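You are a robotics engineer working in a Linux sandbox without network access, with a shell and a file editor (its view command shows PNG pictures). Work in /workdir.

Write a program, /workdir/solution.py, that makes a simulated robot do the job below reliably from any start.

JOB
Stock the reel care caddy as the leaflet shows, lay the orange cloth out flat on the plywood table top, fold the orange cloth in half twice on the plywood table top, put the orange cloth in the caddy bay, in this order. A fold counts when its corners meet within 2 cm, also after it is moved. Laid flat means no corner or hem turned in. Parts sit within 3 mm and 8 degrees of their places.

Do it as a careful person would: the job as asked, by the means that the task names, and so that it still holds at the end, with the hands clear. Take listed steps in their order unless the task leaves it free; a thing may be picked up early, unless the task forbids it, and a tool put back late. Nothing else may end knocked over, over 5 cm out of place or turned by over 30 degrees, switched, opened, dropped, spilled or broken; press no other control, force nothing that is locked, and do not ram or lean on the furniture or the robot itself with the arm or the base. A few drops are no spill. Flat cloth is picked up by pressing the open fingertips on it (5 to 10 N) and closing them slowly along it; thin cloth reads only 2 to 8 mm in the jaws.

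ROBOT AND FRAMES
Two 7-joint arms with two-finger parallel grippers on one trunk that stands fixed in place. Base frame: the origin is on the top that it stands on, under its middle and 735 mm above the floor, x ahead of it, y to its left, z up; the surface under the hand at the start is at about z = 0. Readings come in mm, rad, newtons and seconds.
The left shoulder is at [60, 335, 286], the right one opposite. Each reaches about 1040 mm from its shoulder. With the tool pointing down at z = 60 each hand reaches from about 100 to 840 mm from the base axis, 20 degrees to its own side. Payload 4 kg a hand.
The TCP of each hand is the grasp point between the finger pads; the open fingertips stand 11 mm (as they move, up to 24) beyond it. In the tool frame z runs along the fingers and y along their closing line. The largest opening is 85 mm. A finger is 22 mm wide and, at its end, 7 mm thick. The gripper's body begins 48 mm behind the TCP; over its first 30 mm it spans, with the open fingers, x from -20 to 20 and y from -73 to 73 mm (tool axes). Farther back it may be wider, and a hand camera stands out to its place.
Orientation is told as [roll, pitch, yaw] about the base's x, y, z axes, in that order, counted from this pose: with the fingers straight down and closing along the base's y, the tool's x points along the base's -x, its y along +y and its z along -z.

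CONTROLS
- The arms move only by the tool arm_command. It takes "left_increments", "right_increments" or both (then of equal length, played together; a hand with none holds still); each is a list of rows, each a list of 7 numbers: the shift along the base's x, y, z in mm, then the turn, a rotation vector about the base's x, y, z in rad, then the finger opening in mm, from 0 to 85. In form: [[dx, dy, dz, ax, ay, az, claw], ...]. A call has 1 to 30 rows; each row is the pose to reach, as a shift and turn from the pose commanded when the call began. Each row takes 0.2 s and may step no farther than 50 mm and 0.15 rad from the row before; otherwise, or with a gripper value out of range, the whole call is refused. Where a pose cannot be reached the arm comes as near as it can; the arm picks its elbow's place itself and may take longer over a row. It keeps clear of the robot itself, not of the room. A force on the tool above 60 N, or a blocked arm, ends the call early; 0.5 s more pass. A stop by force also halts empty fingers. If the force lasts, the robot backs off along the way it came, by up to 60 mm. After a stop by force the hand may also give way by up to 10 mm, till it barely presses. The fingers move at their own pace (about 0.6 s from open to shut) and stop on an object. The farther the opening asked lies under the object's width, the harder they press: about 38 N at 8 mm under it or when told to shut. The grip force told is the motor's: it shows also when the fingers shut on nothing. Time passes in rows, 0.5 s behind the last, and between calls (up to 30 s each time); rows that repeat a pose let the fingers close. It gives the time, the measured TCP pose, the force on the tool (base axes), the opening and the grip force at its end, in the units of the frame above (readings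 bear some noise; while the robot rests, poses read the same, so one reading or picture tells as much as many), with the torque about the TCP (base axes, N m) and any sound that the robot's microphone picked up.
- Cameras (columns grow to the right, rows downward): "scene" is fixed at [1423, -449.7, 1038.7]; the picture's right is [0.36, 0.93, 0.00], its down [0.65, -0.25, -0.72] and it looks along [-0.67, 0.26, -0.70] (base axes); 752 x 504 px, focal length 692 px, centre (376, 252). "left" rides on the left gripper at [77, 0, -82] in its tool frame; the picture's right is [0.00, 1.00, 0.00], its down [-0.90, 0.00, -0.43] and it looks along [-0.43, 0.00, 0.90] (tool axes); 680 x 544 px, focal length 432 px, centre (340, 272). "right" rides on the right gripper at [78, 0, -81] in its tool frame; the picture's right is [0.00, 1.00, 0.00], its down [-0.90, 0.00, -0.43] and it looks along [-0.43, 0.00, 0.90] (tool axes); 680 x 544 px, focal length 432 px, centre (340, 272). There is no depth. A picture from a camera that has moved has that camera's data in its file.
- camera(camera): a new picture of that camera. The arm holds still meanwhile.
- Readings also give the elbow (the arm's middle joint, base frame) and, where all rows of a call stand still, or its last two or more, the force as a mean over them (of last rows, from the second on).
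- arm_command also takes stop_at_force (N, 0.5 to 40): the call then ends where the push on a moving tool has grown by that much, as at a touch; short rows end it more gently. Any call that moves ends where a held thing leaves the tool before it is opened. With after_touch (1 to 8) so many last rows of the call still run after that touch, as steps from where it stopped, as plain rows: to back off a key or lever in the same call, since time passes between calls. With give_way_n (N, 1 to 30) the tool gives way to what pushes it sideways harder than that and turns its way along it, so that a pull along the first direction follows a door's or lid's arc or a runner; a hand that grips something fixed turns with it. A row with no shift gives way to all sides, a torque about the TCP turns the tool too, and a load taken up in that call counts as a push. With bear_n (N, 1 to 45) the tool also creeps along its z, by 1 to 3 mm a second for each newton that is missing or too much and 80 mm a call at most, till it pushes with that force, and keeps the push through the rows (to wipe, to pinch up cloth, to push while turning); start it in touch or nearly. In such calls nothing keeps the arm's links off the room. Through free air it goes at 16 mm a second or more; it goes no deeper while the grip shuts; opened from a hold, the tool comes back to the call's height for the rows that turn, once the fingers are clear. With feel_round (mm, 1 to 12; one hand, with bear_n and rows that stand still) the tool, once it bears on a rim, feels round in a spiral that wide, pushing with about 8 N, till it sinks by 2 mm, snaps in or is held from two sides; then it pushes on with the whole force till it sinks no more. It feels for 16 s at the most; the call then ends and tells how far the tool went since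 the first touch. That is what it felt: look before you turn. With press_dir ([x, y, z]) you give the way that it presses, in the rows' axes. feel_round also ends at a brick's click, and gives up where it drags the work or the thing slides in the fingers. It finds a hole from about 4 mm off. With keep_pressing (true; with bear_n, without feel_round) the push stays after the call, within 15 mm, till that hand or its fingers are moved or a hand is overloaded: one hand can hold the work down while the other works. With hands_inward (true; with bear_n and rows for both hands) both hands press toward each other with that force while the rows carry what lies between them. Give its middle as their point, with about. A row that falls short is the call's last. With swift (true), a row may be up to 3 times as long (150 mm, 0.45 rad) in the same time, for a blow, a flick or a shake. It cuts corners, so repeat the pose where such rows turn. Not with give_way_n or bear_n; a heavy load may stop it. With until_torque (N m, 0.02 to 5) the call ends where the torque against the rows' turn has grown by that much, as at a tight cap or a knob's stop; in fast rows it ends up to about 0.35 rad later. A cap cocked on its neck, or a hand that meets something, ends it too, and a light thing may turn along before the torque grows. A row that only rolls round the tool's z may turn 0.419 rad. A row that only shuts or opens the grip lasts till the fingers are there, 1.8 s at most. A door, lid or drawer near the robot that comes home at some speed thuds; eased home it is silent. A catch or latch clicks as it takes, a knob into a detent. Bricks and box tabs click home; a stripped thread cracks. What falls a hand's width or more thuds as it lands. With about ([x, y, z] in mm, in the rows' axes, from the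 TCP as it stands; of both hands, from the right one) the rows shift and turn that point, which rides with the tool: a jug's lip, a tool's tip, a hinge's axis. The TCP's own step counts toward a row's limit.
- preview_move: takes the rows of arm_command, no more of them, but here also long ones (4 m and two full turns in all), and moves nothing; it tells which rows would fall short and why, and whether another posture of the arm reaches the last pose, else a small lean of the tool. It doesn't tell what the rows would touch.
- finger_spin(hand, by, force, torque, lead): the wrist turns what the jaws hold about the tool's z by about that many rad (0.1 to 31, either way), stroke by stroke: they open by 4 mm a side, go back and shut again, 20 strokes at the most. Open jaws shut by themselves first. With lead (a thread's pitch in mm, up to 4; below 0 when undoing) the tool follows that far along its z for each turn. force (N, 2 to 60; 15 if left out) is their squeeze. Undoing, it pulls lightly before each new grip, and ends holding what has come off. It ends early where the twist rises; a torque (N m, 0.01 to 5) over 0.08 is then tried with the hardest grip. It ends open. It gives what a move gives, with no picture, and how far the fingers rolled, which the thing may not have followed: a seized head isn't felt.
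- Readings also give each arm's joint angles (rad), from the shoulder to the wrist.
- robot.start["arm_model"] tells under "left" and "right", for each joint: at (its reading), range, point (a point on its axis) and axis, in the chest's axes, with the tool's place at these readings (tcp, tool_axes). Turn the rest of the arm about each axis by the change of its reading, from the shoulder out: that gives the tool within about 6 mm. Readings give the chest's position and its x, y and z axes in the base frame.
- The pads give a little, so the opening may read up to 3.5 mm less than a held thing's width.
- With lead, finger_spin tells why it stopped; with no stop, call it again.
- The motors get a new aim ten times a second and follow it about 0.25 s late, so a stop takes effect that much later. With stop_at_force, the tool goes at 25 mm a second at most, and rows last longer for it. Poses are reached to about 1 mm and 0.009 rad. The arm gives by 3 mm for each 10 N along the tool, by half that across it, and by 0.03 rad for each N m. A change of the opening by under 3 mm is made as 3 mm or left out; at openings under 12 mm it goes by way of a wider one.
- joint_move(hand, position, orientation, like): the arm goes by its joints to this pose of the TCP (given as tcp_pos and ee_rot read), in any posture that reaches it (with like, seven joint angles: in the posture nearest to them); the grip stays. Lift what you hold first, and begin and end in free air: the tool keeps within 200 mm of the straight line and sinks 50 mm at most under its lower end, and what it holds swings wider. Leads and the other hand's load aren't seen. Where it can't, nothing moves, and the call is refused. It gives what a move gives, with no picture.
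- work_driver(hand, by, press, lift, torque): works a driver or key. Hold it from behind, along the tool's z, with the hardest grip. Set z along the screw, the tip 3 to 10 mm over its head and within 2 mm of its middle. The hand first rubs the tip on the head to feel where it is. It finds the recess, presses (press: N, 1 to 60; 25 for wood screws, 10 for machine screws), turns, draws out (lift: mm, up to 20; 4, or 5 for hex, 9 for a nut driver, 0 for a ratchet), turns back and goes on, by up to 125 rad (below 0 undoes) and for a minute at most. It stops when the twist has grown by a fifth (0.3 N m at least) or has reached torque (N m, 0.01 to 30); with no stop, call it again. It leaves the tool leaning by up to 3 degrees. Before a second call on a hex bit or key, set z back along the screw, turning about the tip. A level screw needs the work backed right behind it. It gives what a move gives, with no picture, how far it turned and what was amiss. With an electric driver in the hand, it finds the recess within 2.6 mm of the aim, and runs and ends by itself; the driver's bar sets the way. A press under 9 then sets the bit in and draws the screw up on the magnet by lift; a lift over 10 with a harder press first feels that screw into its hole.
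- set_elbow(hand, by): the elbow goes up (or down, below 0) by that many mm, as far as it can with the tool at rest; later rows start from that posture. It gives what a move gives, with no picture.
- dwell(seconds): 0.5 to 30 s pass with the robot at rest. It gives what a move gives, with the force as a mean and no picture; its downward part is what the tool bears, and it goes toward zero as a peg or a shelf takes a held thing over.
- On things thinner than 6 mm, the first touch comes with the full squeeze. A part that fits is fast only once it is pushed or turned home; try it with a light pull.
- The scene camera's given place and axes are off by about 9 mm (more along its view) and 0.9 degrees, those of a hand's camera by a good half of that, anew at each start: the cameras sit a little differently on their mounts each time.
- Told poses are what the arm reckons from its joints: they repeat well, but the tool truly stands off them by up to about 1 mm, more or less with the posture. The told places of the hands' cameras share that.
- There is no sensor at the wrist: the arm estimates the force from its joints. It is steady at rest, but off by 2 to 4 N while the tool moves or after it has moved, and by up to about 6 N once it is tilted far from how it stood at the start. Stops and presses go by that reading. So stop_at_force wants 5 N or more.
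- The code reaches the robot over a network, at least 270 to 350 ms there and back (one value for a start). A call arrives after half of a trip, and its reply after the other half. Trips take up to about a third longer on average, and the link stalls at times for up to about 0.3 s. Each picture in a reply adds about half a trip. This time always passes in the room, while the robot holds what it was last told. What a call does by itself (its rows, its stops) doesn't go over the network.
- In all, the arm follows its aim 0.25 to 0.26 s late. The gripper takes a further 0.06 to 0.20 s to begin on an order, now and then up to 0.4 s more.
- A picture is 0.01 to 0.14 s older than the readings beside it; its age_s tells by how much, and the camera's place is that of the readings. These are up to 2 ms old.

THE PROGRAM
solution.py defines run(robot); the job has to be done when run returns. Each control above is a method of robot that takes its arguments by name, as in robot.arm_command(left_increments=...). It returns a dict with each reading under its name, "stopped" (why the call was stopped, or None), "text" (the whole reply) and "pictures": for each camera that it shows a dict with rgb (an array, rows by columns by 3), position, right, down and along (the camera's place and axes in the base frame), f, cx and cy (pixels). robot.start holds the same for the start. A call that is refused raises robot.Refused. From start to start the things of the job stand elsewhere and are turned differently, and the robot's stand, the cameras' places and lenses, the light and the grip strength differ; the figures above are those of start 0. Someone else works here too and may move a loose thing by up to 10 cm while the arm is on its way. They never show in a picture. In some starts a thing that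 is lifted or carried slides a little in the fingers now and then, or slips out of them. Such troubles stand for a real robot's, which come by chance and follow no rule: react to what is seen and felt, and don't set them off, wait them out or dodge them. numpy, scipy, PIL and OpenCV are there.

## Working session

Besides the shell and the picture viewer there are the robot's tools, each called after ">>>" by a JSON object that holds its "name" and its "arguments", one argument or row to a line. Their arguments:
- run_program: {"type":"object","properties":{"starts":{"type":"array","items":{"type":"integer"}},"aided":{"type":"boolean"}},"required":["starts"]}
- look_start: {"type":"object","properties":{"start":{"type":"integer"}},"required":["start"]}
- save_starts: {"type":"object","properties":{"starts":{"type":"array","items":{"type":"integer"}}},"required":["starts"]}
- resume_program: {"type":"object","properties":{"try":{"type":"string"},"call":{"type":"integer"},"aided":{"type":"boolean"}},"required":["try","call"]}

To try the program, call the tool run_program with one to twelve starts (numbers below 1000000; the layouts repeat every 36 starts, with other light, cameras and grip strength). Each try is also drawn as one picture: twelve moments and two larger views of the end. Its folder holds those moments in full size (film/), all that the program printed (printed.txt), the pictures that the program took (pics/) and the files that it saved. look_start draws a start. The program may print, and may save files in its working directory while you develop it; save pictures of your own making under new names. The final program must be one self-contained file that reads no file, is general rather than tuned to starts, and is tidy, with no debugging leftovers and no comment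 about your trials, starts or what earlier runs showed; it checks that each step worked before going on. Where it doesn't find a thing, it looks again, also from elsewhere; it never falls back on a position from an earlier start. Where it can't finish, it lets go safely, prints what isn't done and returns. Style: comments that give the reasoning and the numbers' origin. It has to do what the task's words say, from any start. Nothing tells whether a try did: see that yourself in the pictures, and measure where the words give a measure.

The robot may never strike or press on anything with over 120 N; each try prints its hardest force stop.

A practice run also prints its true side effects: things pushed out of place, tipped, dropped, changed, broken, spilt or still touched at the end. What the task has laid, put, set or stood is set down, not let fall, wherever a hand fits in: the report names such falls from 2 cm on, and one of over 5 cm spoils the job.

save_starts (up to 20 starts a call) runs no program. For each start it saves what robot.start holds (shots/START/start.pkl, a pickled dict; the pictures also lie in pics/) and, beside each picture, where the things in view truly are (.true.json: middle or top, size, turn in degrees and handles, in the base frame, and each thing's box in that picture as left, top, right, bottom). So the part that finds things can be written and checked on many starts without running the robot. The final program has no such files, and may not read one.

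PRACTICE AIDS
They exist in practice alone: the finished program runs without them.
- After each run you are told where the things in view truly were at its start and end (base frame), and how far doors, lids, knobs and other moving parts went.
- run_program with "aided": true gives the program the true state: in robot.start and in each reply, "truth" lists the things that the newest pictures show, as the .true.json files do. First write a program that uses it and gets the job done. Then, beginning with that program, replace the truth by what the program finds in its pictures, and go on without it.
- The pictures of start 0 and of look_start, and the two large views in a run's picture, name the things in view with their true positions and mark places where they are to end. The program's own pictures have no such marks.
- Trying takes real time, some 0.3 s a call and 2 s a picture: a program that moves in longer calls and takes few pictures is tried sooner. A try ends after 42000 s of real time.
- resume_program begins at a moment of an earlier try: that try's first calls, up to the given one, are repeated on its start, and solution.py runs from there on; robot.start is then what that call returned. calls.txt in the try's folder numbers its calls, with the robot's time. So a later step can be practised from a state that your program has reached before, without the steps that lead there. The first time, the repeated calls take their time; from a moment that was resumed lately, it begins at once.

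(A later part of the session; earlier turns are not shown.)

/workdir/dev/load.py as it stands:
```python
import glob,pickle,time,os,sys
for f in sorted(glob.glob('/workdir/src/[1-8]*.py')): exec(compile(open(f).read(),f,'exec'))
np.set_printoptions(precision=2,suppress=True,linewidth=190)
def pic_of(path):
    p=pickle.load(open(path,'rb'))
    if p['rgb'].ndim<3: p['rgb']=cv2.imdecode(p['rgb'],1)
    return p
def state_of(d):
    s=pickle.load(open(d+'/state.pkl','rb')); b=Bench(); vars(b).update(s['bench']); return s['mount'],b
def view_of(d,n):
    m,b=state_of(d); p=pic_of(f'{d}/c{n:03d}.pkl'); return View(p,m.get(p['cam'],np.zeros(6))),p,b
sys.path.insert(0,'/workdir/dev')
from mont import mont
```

```bash
cd /workdir; ls; wc -l src/* dev/laby.py dev/l7.py dev/l8.py; cat dev/laby.py; cat dev/l7.py; cat dev/l8.py
```

```text
dev
pics
runs
shots
solution.py
src
start0
tmp
    71 src/10_head.py
    52 src/20_view.py
   173 src/25_arms.py
   136 src/30_caddy.py
   260 src/40_parts.py
   260 src/50_bench.py
   346 src/60_stock.py
   137 src/70_outline.py
   237 src/75_plan.py
   289 src/80_cloth.py
     6 src/90_run.py
   135 dev/laby.py
     5 dev/l7.py
    11 dev/l8.py
  2118 total
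def own(): return np.array(PROXY.truth["orange cloth"]["own_corners"])
def peek(tag, trail=None, cam='scene'):
    RIG.note(RIG.robot.camera(camera=cam)); t = PROXY.truth['orange cloth']; o = own(); D = np.linalg.norm(o[:, None] - o, axis=2)
    r = o - o.mean(0)
    if trail is not None: r = r @ np.array([trail, np.cross(UP, trail), UP]).T
    print('TRUTH #%d %-12s' % (PROXY.n, tag), 'gaps', sorted(int(D[i, j]) for i in range(4) for j in range(i)), 'x', r[:, 0].round().astype(int).tolist(), 'y', r[:, 1].round().astype(int).tolist(), 'z', o[:, 2].astype(int).tolist(), 'at', o.mean(0)[:2].round().tolist(), 'top', t['top_z'], 'open', t['lies_open'], 'w', [round(RIG.width(h), 1) for h in HANDS])
def resume_rig(robot, run):
    global RIG
    rig = RIG = Rig(robot); bench = load_state(rig, f'/workdir/runs/{run}/state.pkl'); save_state(rig, bench)
    for hand in HANDS: rig.opening[hand] = 85.0 if rig.width(hand) > 80 else 0.0 if rig.width(hand) < 12 else rig.width(hand)
    F = Folding.__new__(Folding); F.rig, F.bench, F.spot, F.lane = rig, bench, None, None
    return rig, bench, F
def hem_pinches(bench, outline, quad, offset=27, inset=13):
    options = []
    for a, b in zip(quad, np.roll(quad, -1, 0)):
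        along = unit(at(b - a, 0)); inward = np.cross(UP, along); ends = []
        for corner, way in ((a, along), (b, -along)):
            spots = [at(corner, 0) + way * (offset + k) + inward * (inset + k / 2) for k in range(0, 30, 2)]
            ends.append([Spot(0, next((p for p in spots if outline.inside(p - way * 23) > 2), spots[-1]), heading(along))])
        options += [(cost, poses, a, b) for cost, poses in itertools.islice(pinch_pairs(bench, ends, 40.0), 6)
                    if all(toward(q[3]) @ inward < 0 for q in poses.values()) and (poses['right'][:3] - poses['left'][:3])[1] < -150]
    return cheapest(options)
def lay_fold(F, outline, end, trail, look=True):
    rig, bench = F.rig, F.bench
    cost, poses, a, b = hem_pinches(bench, outline, outline.quad())[0]; print('NOTE layfold', cost, poses, a, b)
    hold = F.pinch(poses); peek('pinched')
    along = unit(at(b - a, 0)); inward = np.cross(UP, along); rel = hold.middle - at((a + b) / 2, 0)
    offs = rel @ along, rel @ inward, wrap(hold.heading - heading(along)); print('offs', offs, hold.span)
    hd = hold.heading + wrap(heading(trail) - heading(inward)); m0, h0 = hold.middle, hold.heading
    P = lambda s, z: (end + trail * s + UP * z, hd)
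    F.carry(hold, [(at(m0, 40), h0), (at(m0, 170), h0), P(-105, 328)]); rig.wait(0.5); peek('hang')
    F.carry(hold, [P(-95, 312), P(-20, 280), P(213, 145), P(140, 132)], step=20)
    for h in HANDS: peek('lower', None, h)
    o = own(); low = o[np.argsort(o[:, 2])[:2]]; side = np.cross(trail, UP)
    low = low[np.argsort(low @ side)]; print('low', low, dist(*low))
    al = unit(at(low[1] - low[0], 0)); inw = np.cross(UP, al)
    end2 = at(low.mean(0), 0) + al * offs[0] + inw * offs[1]; hd2 = hd + wrap(heading(al) + offs[2] - hd)
    F.carry(hold, [(end2 + inw * s + UP * z, hd2) for s, z in ((135, 128), (90, 103), (45, 62), (12, 25), (0, 14))], step=18); peek('laid')
    F.smooth_out(HANDS, 48); F.spot = end2 + inw * 70
def mid_pinch(F, outline, hand='right', shift=0.0):
    quad = outline.quad(); k = int(dist(quad[0], quad[1]) < dist(quad[1], quad[2])); a, b, c, d = np.roll(quad, -k, 0)
    along = unit(at(b + c - a - d, 0)); print('strip', quad[:, :2].round().tolist())
    pose = pinch_poses(F.bench, hand, [Spot(0, at(quad.mean(0), 0) + np.cross(UP, along) * shift, heading(along))], WIDE)[0][1]; print('NOTE pinch2', pose)
    return F.pinch({hand: pose})
def end_pinches(bench, quad, opening=85.0, inset=50, side=25):
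    options = []
    for k in range(4):
        a, b, c, d = np.roll(quad, -k, 0)
        if dist(a, b) > dist(b, c): continue
        along = unit(at(b - a, 0)); inward = np.cross(UP, along)
        ends = [[Spot(0, at(p, 0) + way * side + inward * inset, heading(inward))] for p, way in ((a, along), (b, -along))]
        options += [(cost, poses, a, b) for cost, poses in itertools.islice(pinch_pairs(bench, ends, opening), 3)]
    return cheapest(options)
def pinch_with(F, poses, shift, force=8):
    rig = F.rig; hover = {hand: reaching(hand, changed(pose, by=70 * UP)) for hand, pose in poses.items()}
    print('travel', travel_both(rig, F.bench, {hand: hover.get(hand, parking(hand)) for hand in HANDS}))
    for up, step in ((22, 45), (7, 8)): rig.move({hand: [changed(pose, by=up * UP)] for hand, pose in poses.items()}, step)
    opening = max(pose[6] for pose in poses.values())
    F.bear({hand: (0, shift) for hand in poses}, force, int(opening / 8))
    hold = Hold({hand: rig.pose(hand) for hand in poses})
    rig.move({hand: [changed(rig.pose(hand), by=12 * UP)] for hand in poses}); return hold
def unpinch(F, hands, opening, shift, force=5):
    rig = F.rig; rig.move({hand: [changed(rig.pose(hand), by=-6 * UP)] for hand in hands}, 8)
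    F.bear({hand: (opening, shift) for hand in hands}, force, 8); F.withdraw(hands, opening)
def lab_slide(F, hand, places, opening=70, force=5):
    rig = F.rig; poses = []
    for p, facing in places:
        poses.append(next(q for q in (touching(at(p, 2), facing, toward(facing) * l, opening) for l in np.arange(0, 0.8, 0.04)) if can_take(hand, q)))
    print('slide', np.array(poses))
    F.alone(hand, reaching(hand, changed(poses[0], by=60 * UP))); rig.go(hand, changed(poses[0], by=22 * UP)); rig.go(hand, changed(poses[0], by=4 * UP), step=8)
    rig.move({hand: [rig.pose(hand)] * 5 + [changed(q, by=4 * UP) for q in poses[1:]]}, 20, bear_n=force, press_dir=[0, 0, -1])
    print('slid to', rig.pose(hand)); rig.go(hand, changed(rig.pose(hand), by=25 * UP), reaching(hand, changed(rig.pose(hand), by=70 * UP)))
def nodded(F, hold, places, step=18):
    """places: (middle, heading, nod vector)"""
    base = hold.leans; stations = []
    for p, a, nod in places:
        hold.leans = [l + turn(-a) @ nod for l in base]; stations.append(hold.poses(p, a))
    hold.leans = base; r = F.rig.move({h: [s[h] for s in stations] for h in hold.hands}, step); hold.middle, hold.heading = places[-1][:2]
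    if r: print('nodded stop', r)
def pinned(point, out, facing, opening, diff, side=np.zeros(3)):
    """Inner fingertip at the point; the outer one diff lower."""
    pose = pose_at(point, facing, -out * min(diff / (opening + 7), 0.08) + side, opening)
    x, y, z = axes_of(pose).T
    return changed(pose, by=-z * (24 - 13 * (max(opening - 10, 0) / 75) ** 2) + y * np.sign(y @ out) * (opening / 2 + 3.5))
def scoop(F, jobs, out, opening=60, diff=2.5, top=3.0, force=8, look=False):
    """jobs: hand -> (point of the hem, facing)"""
    rig = F.rig; inner = {h: at(p - out * (opening - 4 + 3.5), top) for h, (p, f) in jobs.items()}
    P = lambda h, w: pinned(inner[h], out, jobs[h][1], w, diff)
    hover = {h: reaching(h, changed(P(h, opening), by=70 * UP)) for h in jobs}
    print('travel', travel_both(rig, F.bench, {h: hover.get(h, parking(h)) for h in HANDS}), [P(h, opening) for h in jobs])
    for up, step in ((22, 45), (4, 8)): rig.move({h: [changed(P(h, opening), by=up * UP)] for h in jobs}, step)
    if look:
        for h in jobs: peek('before', -out, h)
    ws = [opening] * 8 + list(np.arange(opening - 5, 9, -6)) + [0, 0]
    rig.move({h: [changed(P(h, w), by=4 * UP) for w in ws] for h in jobs}, bear_n=force, press_dir=[0, 0, -1])
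    print('closed at', [rig.pose(h) - P(h, 0) for h in jobs])
    hold = Hold({h: rig.pose(h) for h in jobs})
    rig.move({h: [changed(rig.pose(h), by=10 * UP)] for h in jobs}); return hold
def unscoop(F, hands, out, opening=60, force=4):
    rig = F.rig
    rig.move({h: [changed(rig.pose(h), by=-6 * UP)] for h in hands}, 8)
    F.bear({h: (opening, out * opening / 2) for h in hands}, force, 8); F.withdraw(hands, opening)
def pose_of(R, tip, opening):
    lean = unit(R[:2, 2]) * np.arccos(np.clip(-R[2, 2], -1, 1))
    pose = pose_at(tip - 24 * R[:, 2], 0, lean, opening); pose[3] = heading(leaning(pose).T @ R[:, 0]); return pose
def pitched(forward, pitch, yaw, side):
    """Tool axes: fingers along forward (turned by yaw), then pitched down about the hem."""
    z = turn(yaw) @ forward; x = np.cross(z, UP) * side
    return Rot.from_rotvec(np.cross(UP, forward) * pitch).as_matrix() @ np.column_stack([x, np.cross(z, x), z])
EDGE = -397.0
def bring(F, pick, x, first=None, height=360):
    """pick(quad) -> way the side to overhang faces now"""
    Y = np.eye(3)[1]
    for k in range(4):
        ol = F.look(height); q = ol.quad(); out = pick(q) if k == 0 else -Y
        q = np.roll(q, -np.argmax((q + np.roll(q, -1, 0)) @ out), 0); near, far = at(q[:2].mean(0), 0), at(q[2:].mean(0), 0); fwd = np.cross(UP, unit(at(q[1] - q[0], 0))); peek('bring', Y); print(q[:, :2].round().tolist())
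        want = np.array([x, EDGE - 22, 0]); turned = wrap(np.pi / 2 - heading(fwd))
        if abs(near[1] - want[1]) < 5 and abs(turned) < 0.06 or k == 3: return near, far, fwd
        f0 = heading(fwd); f0 = f0 - np.pi if f0 + max(turned, 0) > 2.3 else f0; back = 70
        if abs(turned) > 0.4: places = [(near + fwd * back, f0), (want + Y * 150, f0 + turned / 2), (want + Y * (back + 40), f0 + turned)]
        else: places = [(near + fwd * back, f0), (want + Y * back, f0 + turned)]
        lab_slide(F, 'right', places); F.spot = want + Y * dist(near, far) / 2
def edge_grip(F, near, fwd, aside, yaw):
    rig, H = F.rig, 'right'; g = near + np.cross(fwd, UP) * aside; g = g + fwd * (EDGE - 2 - 11 * abs(np.sin(yaw)) - g[1]) / fwd[1]; depth = (g - near) @ fwd; print('grip', g, depth)
    P = lambda s, z, deg, w=0: pose_of(pitched(fwd, np.radians(deg), yaw, 1), g + fwd * s + UP * z, w)
    F.alone(H, P(-40, 130, 60, 50)); rig.go(H, P(-45, 60, 25, 50), P(-35, 2, 12, 50)); rig.go(H, P(0, 2, 12, 50), step=12); peek('at edge', fwd, H)
    rig.go(H, *[P(0, 2, 12, w) for w in (34, 20, 0, 0)]); peek('gripped', fwd, H); return P, depth
def flip(F, near, far, fwd, aside, yaw):
    rig, H = F.rig, 'right'; P, depth = edge_grip(F, near, fwd, aside, yaw); total = (far - near) @ fwd - 2 * depth
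    rig.go(H, P(8, 25, 45), P(30, 52, 80), step=15); peek('lifted', fwd)
    rig.go(H, P(70, 75, 90), P(130, 85, 90), step=15); peek('upright', fwd); peek('upright', fwd, H)
    rig.go(H, P(190, 75, 90), P(total - 40, 52, 92), step=15); peek('over', fwd); peek('over', fwd, H)
    rig.go(H, P(total - 18, 26, 108), P(total - 3, 13, 130), step=10); peek('down', fwd)
    rig.go(H, P(total - 1, 14, 130, 12), P(total - 1, 14, 130, 12), P(total + 35, 14, 130, 12), P(total + 45, 80, 110, 12), step=10); peek('released', fwd)
    F.spot = far - 70 * fwd
def dev_run(robot):
    rig, bench, F = resume_rig(robot, '033_start6'); X, Y = np.eye(3)[:2]; F.spot = np.array([767., -70, 0])
    near, far, fwd = bring(F, lambda q: -Y, 760., height=520)
    flip(F, near, far, fwd, 0, -0.55)
    ol = F.look(400); peek('fold1', Y); print(ol.excess(SIDE, SIDE / 2), ol.quad())
def dev_run(robot):
    rig, bench, F = resume_rig(robot, '033_start6'); X, Y = np.eye(3)[:2]; F.spot = np.array([685., -180, 0]); H = 'right'
    for pick, aside in ((lambda q: X, 20), (lambda q: X, 0)):
        near, far, fwd = bring(F, pick, 600., height=320)
        P, depth = edge_grip(F, near, fwd, aside, -0.2); L = (far - near) @ fwd - depth
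        rig.go(H, P(8, 30, 45), P(35, 90, 80), P(70, L + 45, 90), step=20); peek('hang', Y); peek('hang', Y, H)
        Q = lambda s, z, deg, w=0: pose_of(pitched(X, np.radians(deg), -0.2, 1), np.array([520. + s, -260, z]), w)
        rig.go(H, Q(L + 55, L + 45, 90), step=25); rig.wait(0.5); peek('hang', X)
        rig.go(H, Q(L + 50, L + 15, 90), Q(L + 10, L - 25, 90), Q(70, 65, 85), Q(25, 28, 72), Q(0, 11, 55), step=15); peek('laid', X)
        rig.go(H, Q(-1, 12, 55, 16), Q(-1, 12, 55, 16), Q(-28, 14, 55, 16), Q(-35, 80, 70, 16), step=10); peek('released', X); F.spot = np.array([590., -260, 0])
    ol = F.look(280); peek('end', X)
```

>>> {"name": "resume_program", "arguments": {
  "try": "033_start6",
  "call": 56,
  "aided": true
}}

```text
start 6: the program ran to its end; ended at 219 s after 28 calls; force stops 0; side effects: none; picture: runs/041_start6/film.png
truly, at the start (base frame, mm): grease jar middle [515.0, -77.0, 32.0], turned 42.0 degrees; polish jar middle [375.0, -77.0, 36.0], turned -42.0 degrees; cleaner bottle middle [445.0, -80.0, 52.0], turned 0.0 degrees; reel oil bottle middle [540.0, 8.0, 49.0], turned 57.0 degrees; swab tube middle [413.0, 6.0, 49.0], turned -19.0 degrees; wax stick middle [350.0, 3.0, 40.0], turned -57.0 degrees; graphite tube middle [477.0, 10.0, 46.0], turned 19.0 degrees; orange cloth middle [926.0, 34.0, 25.0], its own corners [[885.0, -52.0, 20.0], [950.0, -12.0, 3.0], [981.0, -16.0, 15.0], [807.0, 85.0, 1.0]], 24% lying open; plywood table top top [445.0, -2.0, 0.0], turned 0.0 degrees; caddy bay top [445.0, -28.0, 8.0], turned 0.0 degrees; caddy leaflet middle [471.0, 262.0, 133.0], turned -5.0 degrees; reel care caddy middle [445.0, -2.0, 14.0], turned 0.0 degrees
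truly, at the end (base frame, mm): grease jar middle [515.0, -77.0, 32.0], turned 42.0 degrees; polish jar middle [375.0, -77.0, 36.0], turned -42.0 degrees; cleaner bottle middle [445.0, -80.0, 52.0], turned 0.0 degrees; reel oil bottle middle [540.0, 8.0, 49.0], turned 57.0 degrees; swab tube middle [413.0, 6.0, 49.0], turned -19.0 degrees; wax stick middle [350.0, 3.0, 40.0], turned -57.0 degrees; graphite tube middle [477.0, 10.0, 46.0], turned 19.0 degrees; orange cloth middle [752.0, -266.0, 1.0], its own corners [[912.0, -417.0, 11.0], [899.0, -109.0, 11.0], [587.0, -118.0, 1.0], [605.0, -421.0, -15.0]], 97% lying open; plywood table top top [445.0, -2.0, 0.0], turned 0.0 degrees; caddy bay top [445.0, -28.0, 8.0], turned 0.0 degrees; caddy leaflet middle [471.0, 262.0, 133.0], turned -5.0 degrees
                 ~~~~~^^^^^^^^^^^^^^^^^^^^^^^^^^^^^^^^^^^
  File "solution.py", line 2154, in bring
    ol = F.look(height); q = ol.quad(); out = pick(q) if k == 0 else -Y
  File "solution.py", line 1718, in look
    raise Trouble("the cloth wasn't found")
<run_path>.Trouble: the cloth wasn't found
```

```bash
cd /workdir; cat dev/tl.sh; dev/tl.sh
```

```text
#!/bin/bash
d=$(ls -d /workdir/runs/* | tail -1); echo $d; grep -v '^  #[0-9]* picture' $d/log.txt | awk '!/^  #/ || /STOP|TXT|REFUSED/' | sed 's/np.float64//g; s/array//g; s/  */ /g' | cut -c1-${1:-230}
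/workdir/runs/041_start6
TRUTH #5 bring gaps [297, 307, 310, 314, 425, 442] x [-155, 152, 157, -153] y [-153, -153, 161, 144] z [11, 10, 1, 1] at [767.0, -72.0] top 15.0 open 0.96 w [85.2, 84.9]
[[616.0, -219.0], [923.0, -230.0], [923.0, 80.0], [613.0, 88.0]]
slide [[ 772. -155.52 21.55 1.53 0.01 0.36 70. ]
 [ 760. -349. 18.68 1.57 0. 0. 70. ]]
slid to [ 761. -349.3 17.6 1.57 0. 0. 70. ]
Traceback (most recent call last):
 File "solution.py", line 2008, in run
 try: (dev_run if 'dev_run' in globals() else _run)(PROXY)
 ~~~~~~~~~~~~~~~~~~~~~~~~~~~~~~~~~~~~~~~~~~~~~^^^^^^^
 File "solution.py", line 2177, in dev_run
 near, far, fwd = bring(F, lambda q: -Y, 760., height=520)
 ~~~~~^^^^^^^^^^^^^^^^^^^^^^^^^^^^^^^^^^^
 File "solution.py", line 2154, in bring
 ol = F.look(height); q = ol.quad(); out = pick(q) if k == 0 else -Y
 File "solution.py", line 1718, in look
 raise Trouble("the cloth wasn't found")
<run_path>.Trouble: the cloth wasn't found
```

```bash
cd /workdir; cat src/70_outline.py; cat src/80_cloth.py
```

```text
# -------------------------------------------------------------------- seeing the cloth

SIDE = 310.0            # the cloth's side, measured as it lies flat

# A point of the outline: the way into the cloth there, and how much it is like a true corner.
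Corner = namedtuple("Corner", "point inward score")


def fit_line(points):
    """Middle, direction (from the first point to the last) and scatter of the points."""
    middle = points.mean(0)
    _, spread, axes = np.linalg.svd(points - middle, full_matrices=False)
    return (middle, axes[0] * np.sign(axes[0] @ (points[-1] - points[0])),
            spread[1] / np.sqrt(len(points)))


def crossing(a, b):
    """Where two level lines, each (point, direction, ...), meet."""
    return a[0] + a[1] * np.cross(b[0] - a[0], b[1])[2] / (np.cross(a[1], b[1])[2] + 1e-9)


def border_of(quad, count):
    return np.concatenate([np.linspace(a, b, count, endpoint=False)
                           for a, b in zip(quad, np.roll(quad, -1, 0))])


class Outline:
    """The cloth as it lies, seen from above at one cell a millimetre."""

    def __init__(self, cells, mask, whole):
        self.origin, self.whole, self.area = cells[0, 0], whole, float(mask.sum())
        self.centre = cells[mask].mean(0)
        self.depth = distance_transform_edt(mask) - distance_transform_edt(~mask)
        border = cv2.findContours(mask.astype(np.uint8), cv2.RETR_EXTERNAL,
                                  cv2.CHAIN_APPROX_NONE)[0][0][::-1, 0]
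        border = gaussian_filter1d(cells[border[:, 1], border[:, 0]], 1.5, axis=0, mode="wrap")
        length = np.cumsum(np.linalg.norm(border - np.roll(border, 1, 0), axis=1))
        steps = np.arange(length[0], length[-1], 1.0)
        # Counterclockwise, a point each millimetre.
        self.border = np.column_stack([np.interp(steps, length, c) for c in border.T])

    def inside(self, points):
        """How far the points lie inside the outline."""
        index = (points - self.origin)[..., 1::-1]
        return map_coordinates(self.depth, index.reshape(-1, 2).T, order=1,
                               mode="nearest").reshape(index.shape[:-1])

    def corners(self):
        """The outline's tips. A true corner is sharp and square, between straight hems; or it
        ends a narrow point of bunched cloth, while a fold makes a wide one."""
        border, found = self.border, []
        before, after = (unit(s * (np.roll(border, -s * 22, 0) - border)) for s in (-1, 1))
        bend = np.arctan2(np.cross(before, after)[:, 2], (before * after).sum(1))
        for i in np.flatnonzero((bend > 0.45) & (bend == maximum_filter1d(bend, 45, mode="wrap"))):
            a, b = (fit_line(border.take(i + s * np.arange(5, 38), 0, mode="wrap")) for s in (-1, 1))
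            misfit = [np.arcsin(a[1] @ b[1]) / 0.3, max(a[2], b[2]) / 1.5,
                      dist(crossing(a, b), border[i]) / 8]
            arms = unit(border.take([i - 70, i + 70], 0, mode="wrap") - border[i])
            spread = np.arctan2(np.cross(arms[1], arms[0])[2], arms[0] @ arms[1]) % (2 * np.pi)
            found.append(Corner(border[i], unit(a[1] + b[1]),
                                1 / (1 + np.square(misfit).sum()) - 0.35 * (spread - np.pi / 2)))
        return found

    def quad(self):
        """The four-cornered figure that fits the outline, counterclockwise."""
        box = cv2.boxPoints(cv2.minAreaRect(self.border[:, :2].astype(np.float32)))
        quad = np.array([at(p, self.origin[2]) for p in box])
        for _ in range(2):
            lines = []
            for a, b in zip(quad, np.roll(quad, -1, 0)):
                marks = np.linspace(a, b, 50)[4:-4]
                nearest = np.linalg.norm(marks[:, None] - self.border, axis=2).argmin(1)
                lines.append(fit_line(self.border[nearest]))
            quad = np.array([crossing(lines[k - 1], lines[k]) for k in range(4)])
        return quad

    def square(self, front):
        """The corners that the cloth would have if all of it lay flat; None if it is far from
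        that. If it is too short, the hem toward front is taken to be the one turned in."""
        quad = self.quad()
        quad = np.roll(quad, -np.argmax((quad + np.roll(quad, -1, 0)) @ front), 0)
        for near, far in ((0, 3), (1, 2)):
            if SIDE - 60 < dist(quad[near], quad[far]) < SIDE - 16:
                quad[near] = quad[far] + unit(quad[near] - quad[far]) * (SIDE - 4)
        sides = np.linalg.norm(quad - np.roll(quad, -1, 0), axis=1)
        askew = abs(dist(quad[0], quad[2]) - dist(quad[1], quad[3]))
        return quad if np.abs(sides - SIDE).max() < 16 and askew < 45 else None

    def lack_at(self, point):
        """From the outline out to the point; nothing if the cloth covers it."""
        nearest = self.border[np.linalg.norm(self.border - point, axis=1).argmin()]
        return (point - nearest) * (self.inside(point) < 0)

    def excess(self, long, short):
        """By how much the outline is longer, wider and more askew than a rectangle of that size."""
        quad = self.quad()
        sides = np.linalg.norm(quad - np.roll(quad, -1, 0), axis=1)
        sides = np.roll(sides, int(sides[::2].sum() < sides[1::2].sum()))
        return np.append(sides - [long, short] * 2, (dist(quad[0], quad[2]) - dist(quad[1], quad[3])) / 2)


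def box_corners(low, high):
    return np.array(list(itertools.product(*zip(low, high))), float)


def see_cloth(view, bench, hand, centre):
    """The largest patch on the table that is much redder than the plywood, or None."""
    cells = grid(centre, (400, 400), 1.0, 2.0)
    pixels = view.project(cells)

    def behind(box):
        covered = np.zeros(view.grey.shape, np.float32)
        hull = view.project(to_base(bench.caddy[hand], box_corners(box[0] - 2, box[1] + 2)))
        cv2.fillConvexPoly(covered, cv2.convexHull(hull.clip(-9999, 9999).astype(np.int32)), 1.0)
        return view.sample(covered, pixels) > 0.5

    room, seen, caddy = bench.room_at(cells), view.sees(pixels), behind(WALLS)
    table = seen & (room > 10) & ~caddy
    if table.sum() < 20000:
        return None
    tones = view.sample(view.tones(bench.white[hand]), pixels)
    red, yellow, _ = np.moveaxis(tones - np.percentile(tones[table], 25, axis=0), -1, 0)
    # The cloth is 0.33 redder than the plywood; its border is half way up. The caddy's wood is
    # as red, but only 0.15 yellower where the cloth is 0.45.
    mask = ((red > 0.18) & seen & ~behind(RACK)
            & np.where(caddy, cv2.GaussianBlur(yellow, (0, 0), 1.5) > 0.32, room > -30))
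    mask = cv2.morphologyEx(mask.astype(np.uint8), cv2.MORPH_OPEN, np.ones((3, 3), np.uint8))
    labels = cv2.connectedComponents(mask, connectivity=4)[1]
    mask = binary_fill_holes(labels == np.bincount(labels[(mask > 0) & ((room > 0) | caddy)],
                                                   minlength=2).argmax())
    if not 0.08 < mask.sum() / SIDE ** 2 < 1.5:
        return None
    rim = cv2.dilate(mask.astype(np.uint8), np.ones((5, 5), np.uint8)) > 0
    whole = seen[rim].all() and not (rim[[0, -1]].any() or rim[:, [0, -1]].any())
    return Outline(cells, mask, whole)


# ------------------------------------------------------------------ handling the cloth

V = dict(bonus=lambda a, b: 0, offset=26, flip=-6, wipe=True, first=40.0, carry_wipe=False, carry_flip=1.0)


class Folding:
    """Spreads the cloth, folds it twice and lays it in the bay."""

    def __init__(self, rig, bench):
        self.rig, self.bench = rig, bench
        self.spot, self.lane = None, None    # where the cloth was last seen or laid
        self.chance = np.random.default_rng(0)
        self.lanes = {
            SPREAD: Lanes(bench, SPREAD, lambda lane: least_cost(
                fold_pinches(bench, laid_quad(lane, SPREAD), FIRST_FOLD))),
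            FIRST_FOLD: Lanes(bench, FIRST_FOLD, lambda lane: least_cost(
                fold_pinches(bench, laid_quad(lane, FIRST_FOLD), SECOND_FOLD))),
            SECOND_FOLD: Lanes(bench, SECOND_FOLD, lambda lane: least_cost(
                carry_plans(bench, laid_quad(lane, SECOND_FOLD), lane.trail, list(bay_lanes(bench)))))}

    def alone(self, hand, goal):
        """One hand goes to the goal, the other out of its way."""
        return travel_both(self.rig, self.bench, {hand: goal, other(hand): parking(other(hand))})

    def look_at(self, spot, height):
        hand = nearer_hand(spot)
        for height in range(height, 601, 40):
            pose = overlook(hand, spot, height)
            if pose is not None and self.bench.clearance(hand, pose) > 15 and self.alone(hand, pose):
                return see_cloth(self.rig.look(hand), self.bench, hand, spot)
        return None

    def look(self, height=520):
        """Look down on the cloth till a picture shows all of it; search the table if need be."""
        spots = [to_base(self.bench.frame(), (u, v, 0)) for u, v in
                 ((380, 0), (380, -250), (380, 250), (0, -250), (-380, 0))]
        spots = [self.spot] * (self.spot is not None) + spots
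        for _ in range(9):
            outline = self.look_at(spots.pop(0), height) if spots else None
            if outline is not None:
                self.spot = outline.centre
                if outline.whole:
                    return outline
                spots.insert(0, outline.centre)
            height = 600
        raise Trouble("the cloth wasn't found")

    def holding(self, hand):
        return self.rig.opening[hand] == 0 and self.rig.width(hand) > 1.1

    def bear(self, changes, force, steps):
        """Press the fingertips on the table while each hand goes to its (opening, shift)."""
        ways = {}
        for hand, (opening, shift) in changes.items():
            here = self.rig.pose(hand)
            ways[hand] = [here] * 7    # the push takes over a second to build up
            for share in np.minimum(np.arange(1, steps + 3) / steps, 1):
                pose = changed(here, opening=here[6] + (opening - here[6]) * share, by=shift * share)
                ways[hand].append(changed(pose, by=UP * (tip_drop(pose) - tip_drop(here))))
        self.rig.move(ways, bear_n=force, press_dir=[0, 0, -1])

    def sideways(self, poses, share):
        """For each hand that share of its opening, along its jaws and toward the other hand."""
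        middle = np.mean([pose[:3] for pose in poses.values()], 0)
        jaws = {hand: at(axes_of(pose)[:, 1], 0) for hand, pose in poses.items()}
        return {hand: jaws[hand] * (jaws[hand] @ unit(at(middle - pose[:3], 0))) * share
                for hand, pose in poses.items()}

    def pinch(self, poses, rigid=True):
        """Press the open fingertips on the cloth and close them slowly; gives the hold or None."""
        rig = self.rig
        hover = {hand: reaching(hand, changed(pose, by=70 * UP)) for hand, pose in poses.items()}
        if not travel_both(rig, self.bench, {hand: hover.get(hand, parking(hand)) for hand in HANDS}):
            return None
        for up, step in ((22, 45), (5, 8)):
            rig.move({hand: [changed(pose, by=up * UP)] for hand, pose in poses.items()}, step)
        # The cloth between two hands can't stretch: the inner fingertips stay where they are.
        opening = max(pose[6] for pose in poses.values())
        shifts = self.sideways(poses, opening / 2)
        self.bear({hand: (0, shifts[hand]) for hand in poses}, 8, int(opening / 8))
        hold = Hold({hand: rig.pose(hand) for hand in poses}, rigid)
        rig.move({hand: [changed(rig.pose(hand), by=12 * UP)] for hand in poses})
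        if all(map(self.holding, poses)):
            return hold
        self.smooth_out(poses, opening)
        return None

    def withdraw(self, hands, opening, away=np.zeros(3)):
        rig = self.rig
        rig.move({hand: [changed(rig.pose(hand), opening=opening)] * 2
                  + [reaching(hand, changed(rig.pose(hand), opening=opening, by=by))
                     for by in (away + 15 * UP, away + 100 * UP)] for hand in hands}, 25)

    def smooth_out(self, hands, opening):
        """Undo the pinches: the fingertips press on the cloth as they open, and pull it flat."""
        rig = self.rig
        rig.move({hand: [changed(rig.pose(hand), by=-8 * UP)] for hand in hands}, 8)
        shifts = self.sideways({hand: rig.pose(hand) for hand in hands}, -opening / 2)
        self.bear({hand: (opening, shifts[hand]) for hand in hands}, 5, 6)
        self.withdraw(hands, opening)

    def carry(self, hold, places, step=22.0, **options):
        """Move the hold through these (middle, heading) places."""
        stations = [hold.poses(*place) for place in places]
        for _ in range(3):   # a hand that loses the cloth stops the call
            if not self.rig.move({hand: [poses[hand] for poses in stations] for hand in hold.hands},
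                                 step, **options) or options:
                break
            here = self.rig.pose(hold.hands[0])
            nearest = np.argmin([dist(poses[hold.hands[0]][:3], here[:3]) for poses in stations])
            stations = stations[min(nearest + 1, len(stations) - 1):]
        hold.middle, hold.heading = places[-1]

    def stretch(self, hold):
        """Move the hands apart till the cloth between them is taut."""
        rig, along, widest = self.rig, toward(hold.heading), 1.3 * SIDE
        left, right = hold.hands
        for _ in range(8):
            hold.span = widest
            self.carry(hold, [(hold.middle, hold.heading)], stop_at_force=6)
            hold.span = dist(*(fingertip(rig.pose(hand)) for hand in hold.hands))
            pull = (rig.force(left) - rig.force(right)) @ along / 2
            if pull > 2.5 or hold.span > widest - 5 or not all(map(self.holding, hold.hands)):
                break
        hold.span -= 4 + 2 * max(pull, 0)   # the arms give by about 1 mm a newton each
        print("NOTE stretch", round(hold.span), round(pull, 1))

    def lay(self, hold, way, lane, drape):
        """Follow the way that Hold.way_to gave, or its end; its last five places are the lane."""
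        self.carry(hold, way[:-4])
        self.rig.wait(0.5)   # till it hangs still
        self.carry(hold, way[-4:], step=18)
        self.spot, self.lane = laid_quad(lane, drape).mean(0), lane

    def spread_plans(self, outline, flip):
        """Ways to hang the cloth from two tips, best first: neighbouring true corners are best.
        flip is the merit of laying it with its other face up."""
        pairs = []
        for a, b in itertools.combinations(outline.corners(), 2):
            apart = dist(a.point, b.point) / SIDE
            merit = a.score + b.score + 0.7 * min(apart, 1) - 8 * max(apart - 1.03, 0) + V["bonus"](a, b)
            pairs += [(self.chance.normal(0, 0.05) - merit, a, b)] * (apart > 0.4)
        plans = []
        for flaw, a, b in cheapest(pairs):
            if plans and flaw + 0.15 > least_cost(cheapest(plans)):
                break
            # A pinch close to a true corner would leave it creased.
            offset = V["offset"] if dist(a.point, b.point) > 0.85 * SIDE else 25
            ends = [corner_spots(outline, a, b.point, offset), corner_spots(outline, b, a.point, offset)]
            for cost, poses in itertools.islice(pinch_pairs(self.bench, ends, SPREAD.opening), 2):
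                hold = Hold(poses, False)
                across = toward(hold.heading + np.pi / 2)
                body = np.clip((outline.centre - hold.middle) @ across / 80, -1, 1)
                hold.span = max(hold.span, 220)

                def turns_over(lane):
                    return -body * (lane.trail @ toward(lane.heading + np.pi / 2))

                extra, lane, way = self.lanes[SPREAD].best(
                    hold, lambda lane: abs(flip) - flip * turns_over(lane))
                if lane:
                    plans.append((flaw + 0.1 * (cost + 0.5 * extra), poses, lane, way, turns_over(lane)))
        return cheapest(plans)

    def spread(self, outline, flip):
        plans = self.spread_plans(outline, flip)
        if not plans:
            return self.drag(outline)
        _, poses, lane, way, turned_over = plans[0]
        print("NOTE spread", round(_, 2), [(fingertip(q)[:2].round(), round(np.degrees(wrap(q[3] - Hold(poses).heading - np.pi / 2, np.pi)))) for q in poses.values()], lane, "over %.1f" % turned_over)
        hold = self.pinch(poses, False)
        if hold is None:
            return
        easiest = min(range(2, len(way) - 4), key=lambda k: max(
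            dist(way[k][0], shoulder) for shoulder in SHOULDER.values()))
        self.carry(hold, way[:easiest + 1])
        if all(map(self.holding, HANDS)):
            self.stretch(hold)
        self.lay(hold, way[easiest:], lane, SPREAD)
        if turned_over > 0.3:
            self.withdraw(HANDS, 16, -30 * lane.trail)   # brushes the held hem forward
        else:
            self.smooth_out(HANDS, SPREAD.opening + 8)

    def drag(self, outline):
        """With one hand, hang the cloth from a tip and lay it where both arms reach it."""
        options = [(cost - 3 * corner.score, hand, pose) for corner in outline.corners() for hand in HANDS
                   for cost, pose in pinch_poses(self.bench, hand, corner_spots(
                       outline, corner, outline.centre, 15), SPREAD.opening)[:2]]
        for _, hand, pose in cheapest(options, 8):
            _, lane, way = self.lanes[SPREAD].best(Hold({hand: pose}, False))
            if lane:
                print("NOTE drag", hand, pose, lane)
                hold = self.pinch({hand: pose}, False)
                if hold:
                    self.lay(hold, way, lane, SPREAD)
                    self.withdraw([hand], SPREAD.opening)
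                return
        raise Trouble("the cloth lies where no hand can pinch it")

    def sweep(self, point, lack):
        """Brush what is turned over there outward with the shut fingertips, and press it flat."""
        rig, out, options = self.rig, unit(lack), []
        ends = [point - lack * 2 - out * 30, point - out * 9]
        for hand, turned, far, tilt in itertools.product(HANDS, (0, -1, 1), np.arange(0, 1, 0.1), (0, 0.3)):
            lean = outward(hand, point) * far + out * tilt
            poses = [touching(at(p, 0), heading(outward(hand, point)) + turned, lean, 0) for p in ends]
            if all(workable(self.bench, {hand: changed(pose, by=UP * up)}, 2)
                   for pose in poses for up in (0, 40)):
                options.append((far + tilt + 0.1 * abs(turned), hand, poses))
        for _, hand, (first, last) in cheapest(options, 1):
            if self.alone(hand, changed(first, by=40 * UP)):
                rig.go(hand, changed(first, by=6 * UP), changed(last, by=4 * UP), step=12)
                self.bear({hand: (0, out * 4)}, 5, 1)
                rig.go(hand, changed(rig.pose(hand), by=40 * UP))

    def tidy(self, outline):
        """Turn out the corners and hems of cloth that is nearly flat; gives its outline once it
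        lies flat, else None."""
        doubtful = None
        # A crease springs back to 55 degrees when ironed, which leaves a corner 8 mm short.
        for allowed in (7, 12, 12):
            square = outline.square(self.front())
            if square is None:
                return None
            faults = [(point, outline.lack_at(point)) for a, b in zip(square, np.roll(square, 1, 0))
                      for point in np.linspace(a, b, 5)[1:-1]]
            faults = [fault for fault in faults if np.linalg.norm(fault[1]) > 12]
            # Seen aslant a raised corner seems to lie flat, so look at each from straight above.
            for corner in square:
                if doubtful is None or any(dist(corner, point) < 100 for point, _ in doubtful):
                    lack = (self.look_at(corner, 220) or outline).lack_at(corner)
                    print("NOTE corner", corner[:2].round(), "lack %.0f overview %.0f" % (np.linalg.norm(lack), np.linalg.norm(outline.lack_at(corner))))
                    faults += [(corner, lack)] * int(np.linalg.norm(lack) > allowed)
            if not faults:
                return outline
            if doubtful and (allowed == 12 and sum(np.linalg.norm(lack) for _, lack in faults)
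                             > sum(np.linalg.norm(lack) for _, lack in doubtful) - 8):
                return None
            for fault in faults:
                print("NOTE sweep", fault[0][:2].round(), fault[1][:2].round())
                self.sweep(*fault)
            outline, doubtful = self.look(), faults
        return None

    def fold(self, outline, drape):
        """Lift the cloth by the line that halves it, so that it hangs double, and lay it down."""
        plans = []
        for cost, poses in fold_pinches(self.bench, outline.quad(), drape, 3):
            extra, lane, way = self.lanes[drape].best(Hold(poses))
            plans += [(cost + extra, poses, lane, way)] * bool(lane)
        for cost, poses, lane, way in cheapest(plans, 1):
            print("NOTE fold", round(cost, 2), [q.round(2).tolist() for q in poses.values()], lane)
            if drape == FIRST_FOLD and V["first"] != drape.opening:
                poses = {h: touching(at(fingertip(q), 0), q[3], q[4:6], V["first"]) for h, q in poses.items()}
            hold = self.pinch(poses)
            if hold:
                self.lay(hold, way, lane, drape)
                self.withdraw(HANDS, drape.opening / 2, -12 * lane.trail)
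                return True
        return False

    def stow(self, outline, lanes):
        for _, poses, lane, way in carry_plans(self.bench, outline.quad(), self.lane.trail, lanes)[:1]:
            print("NOTE stow", round(_, 2), [q.round(2).tolist() for q in poses.values()], lane)
            hold = self.pinch(poses)
            if hold:
                self.lay(hold, way, lane, CARRY)
                if V["carry_wipe"]:
                    self.smooth_out(poses, 70)
                else:
                    self.withdraw(poses, 60)
                return True
        return False

    def flatten(self):
        """Spread the cloth till it lies flat; gives its outline then."""
        for _ in range(12):
            outline = self.look()
            nearly = outline.square(self.front()) is not None
            flat = self.tidy(outline)
            if flat:
                return flat
            # What brushing doesn't turn out is tucked under, and must be brought to the top.
            self.spread(self.look() if nearly else outline, 6.0 if nearly else V["flip"])
        raise Trouble("the cloth doesn't lie flat")

    def front(self):
        return -self.lane.trail if self.lane else UP
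```

```bash
cd /workdir; cat runs/041_start6/log.txt | cut -c1-200 | tail -50; ls runs/041_start6/pics | tail -30; cat dev/raw.py
```

```text
  #1 178s/5r   | l [379.8 400.  450.5] F[1 0 2] w85.2 g0 q3,5,6,7 [ 0.2 -0.   1.7  0.2] ez706 | r [ 676.2 -104.   413.7] F[1 2 0] w84.9 g0 q3,5,6,7 [-0.1  0.1  1.3 -0. ] ez646
  #2 picture right
  #3 180s/12r   | l [379.5 399.9 449.6] F[ 0 -1  2] w85.2 g0 q3,5,6,7 [ 0.2 -0.   1.7  0.2] ez705 | r [ 661.8 -110.   493. ] F[ 0 -1  1] w84.9 g0 q3,5,6,7 [-0.1  0.1  1.5 -0. ] ez644
  #4 picture right
  #5 picture scene
TRUTH #5 bring        gaps [297, 307, 310, 314, 425, 442] x [-155, 152, 157, -153] y [-153, -153, 161, 144] z [11, 10, 1, 1] at [767.0, -72.0] top 15.0 open 0.96 w [85.2, 84.9]
[[616.0, -219.0], [923.0, -230.0], [923.0, 80.0], [613.0, 88.0]]
slide [[ 772.   -155.52   21.55    1.53    0.01    0.36   70.  ]
 [ 760.   -349.     18.68    1.57    0.      0.     70.  ]]
  #6 186s/26r   | l [380.  399.9 450. ] F[ 1 -1  1] w85.2 g0 q3,5,6,7 [ 0.2 -0.   1.7  0.2] ez706 | r [ 772.2 -155.7   81.7] F[0 0 0] w69.9 g0 q3,5,6,7 [-0.4  0.   1.3  1.4] ez416
  #7 187s/30r   | r [ 772.  -155.3   43.5] F[0 0 1] w69.9 g0 q3,5,6,7 [-0.4  0.   1.3  1.4] ez396
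  #8 189s/35r   | r [ 772.2 -155.2   24.8] F[-1 -1  1] w69.9 g0 q3,5,6,7 [-0.4  0.   1.3  1.4] ez381
  #9 193s/60r  {'bear_n': 5, 'press_dir': [0, 0, -1]} | r [ 761.  -349.3   17.6] F[-1  2  3] w70.5 g1 q3,5,6,7 [-0.2  0.2  1.3  1.5] ez414
slid to [ 761.   -349.3    17.6     1.57    0.      0.     70.  ]
  #10 194s/66r   | r [ 760.  -349.9   85.6] F[0 0 1] w69.9 g0 q3,5,6,7 [-0.2  0.2  1.4  1.5] ez440
  #11 199s/74r   | l [379.7 400.1 449.8] F[ 1 -1  1] w85.2 g0 q3,5,6,7 [ 0.2 -0.   1.7  0.2] ez706 | r [ 664.1 -273.4  412.7] F[0 0 1] w84.9 g0 q3,5,6,7 [ 0.  -0.   1.2  0. ] ez673
  #12 picture right
  #13 201s/80r   | l [380.7 399.3 450.4] F[ 0 -1  1] w85.2 g0 q3,5,6,7 [ 0.2 -0.   1.7  0.2] ez706 | r [ 660.2 -274.2  494.9] F[-1  0  0] w84.9 g0 q3,5,6,7 [ 0.  -0.   1.5  0. ] ez664
  #14 picture right
  #15 204s/85r   | l [379.8 400.1 450. ] F[ 1 -1  0] w85.2 g0 q3,5,6,7 [ 0.2 -0.   1.7  0.2] ez705 | r [ 659.3 -273.1  494.2] F[1 1 0] w84.9 g0 q3,5,6,7 [ 0.  -0.   1.5  0. ] ez665
  #16 picture right
  #17 206s/91r   | l [379.8 400.2 450. ] F[ 1 -1  0] w85.2 g0 q3,5,6,7 [ 0.2 -0.   1.7  0.2] ez706 | r [ 658.5 -273.4  494.2] F[ 1  0 -1] w84.9 g0 q3,5,6,7 [ 0.  -0.   1.5  0. ] ez663
  #18 picture right
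  #19 209s/95r   | l [380.7 400.5 450.2] F[1 0 1] w85.2 g0 q3,5,6,7 [0.2 0.  1.7 0.2] ez706 | r [ 658.1 -272.5  494.2] F[ 0  0 -1] w84.9 g0 q3,5,6,7 [ 0.  -0.   1.5  0. ] ez664
  #20 picture right
  #21 211s/100r   | l [380.1 399.3 450.2] F[1 0 2] w85.2 g0 q3,5,6,7 [ 0.2 -0.   1.7  0.2] ez705 | r [ 659.3 -273.2  494.1] F[0 1 0] w84.9 g0 q3,5,6,7 [ 0.  -0.   1.5  0. ] ez665
  #22 picture right
  #23 213s/110r   | l [379.6 399.9 450.3] F[0 0 2] w85.2 g0 q3,5,6,7 [ 0.2 -0.   1.7  0.2] ez706 | r [ 658.3 -273.2  494.2] F[0 0 0] w84.9 g0 q3,5,6,7 [ 0.  -0.   1.5  0. ] ez664
  #24 picture right
  #25 216s/114r   | l [379.6 399.9 450.3] F[0 0 2] w85.2 g0 q3,5,6,7 [ 0.2 -0.   1.7  0.2] ez706 | r [ 658.1 -273.4  494.3] F[1 0 1] w84.9 g0 q3,5,6,7 [ 0.  -0.   1.5  0. ] ez664
  #26 picture right
  #27 218s/119r   | l [380.7 400.4 449.3] F[ 0 -1  2] w85.2 g0 q3,5,6,7 [ 0.2 -0.   1.7  0.2] ez706 | r [ 659.  -272.1  494. ] F[0 0 1] w84.9 g0 q3,5,6,7 [ 0.  -0.   1.5  0. ] ez664
  #28 picture right
Traceback (most recent call last):
  File "solution.py", line 2008, in run
    try: (dev_run if 'dev_run' in globals() else _run)(PROXY)
         ~~~~~~~~~~~~~~~~~~~~~~~~~~~~~~~~~~~~~~~~~~~~~^^^^^^^
  File "solution.py", line 2177, in dev_run
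    near, far, fwd = bring(F, lambda q: -Y, 760., height=520)
                     ~~~~~^^^^^^^^^^^^^^^^^^^^^^^^^^^^^^^^^^^
  File "solution.py", line 2154, in bring
    ol = F.look(height); q = ol.quad(); out = pick(q) if k == 0 else -Y
  File "solution.py", line 1718, in look
    raise Trouble("the cloth wasn't found")
<run_path>.Trouble: the cloth wasn't found
079_right.json
079_right.png
081_right.json
081_right.png
083_right.json
083_right.png
084_scene.json
084_scene.png
092_right.json
092_right.png
094_right.json
094_right.png
097_right.json
097_right.png
099_right.json
099_right.png
101_right.json
101_right.png
103_right.json
103_right.png
105_right.json
105_right.png
108_right.json
108_right.png
110_right.json
110_right.png
"""raw.py run cols width n...: raw pictures side by side"""
exec(open('/workdir/dev/load.py').read())
d='runs/'+sys.argv[1]; cols,w=int(sys.argv[2]),int(sys.argv[3]); ims=[]
for n in sys.argv[4:]:
    p=pic_of(f'{d}/c{int(n):03d}.pkl'); im=p['rgb']
    if p['cam']=='scene':
        t=[x for x in p['truth'] if x['name']=='orange cloth'][0]; q=np.array(t['centre'])+[0,0,30]-p['position']; u,v=[int(c+p['f']*(q@p[k])/(q@p['along'])) for c,k in((p['cx'],'right'),(p['cy'],'down'))]
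        im=cv2.getRectSubPix(np.ascontiguousarray(im),(225,180),(u,v))
    im=cv2.resize(im,(w,int(w*.8))); cv2.putText(im,n,(3,14),0,0.5,(0,0,0),1); ims.append(im)
while len(ims)%cols: ims.append(ims[0]*0)
cv2.imwrite('tmp/v.jpg',np.vstack([np.hstack(ims[k:k+cols]) for k in range(0,len(ims),cols)])[...,::-1],[1,88])
```

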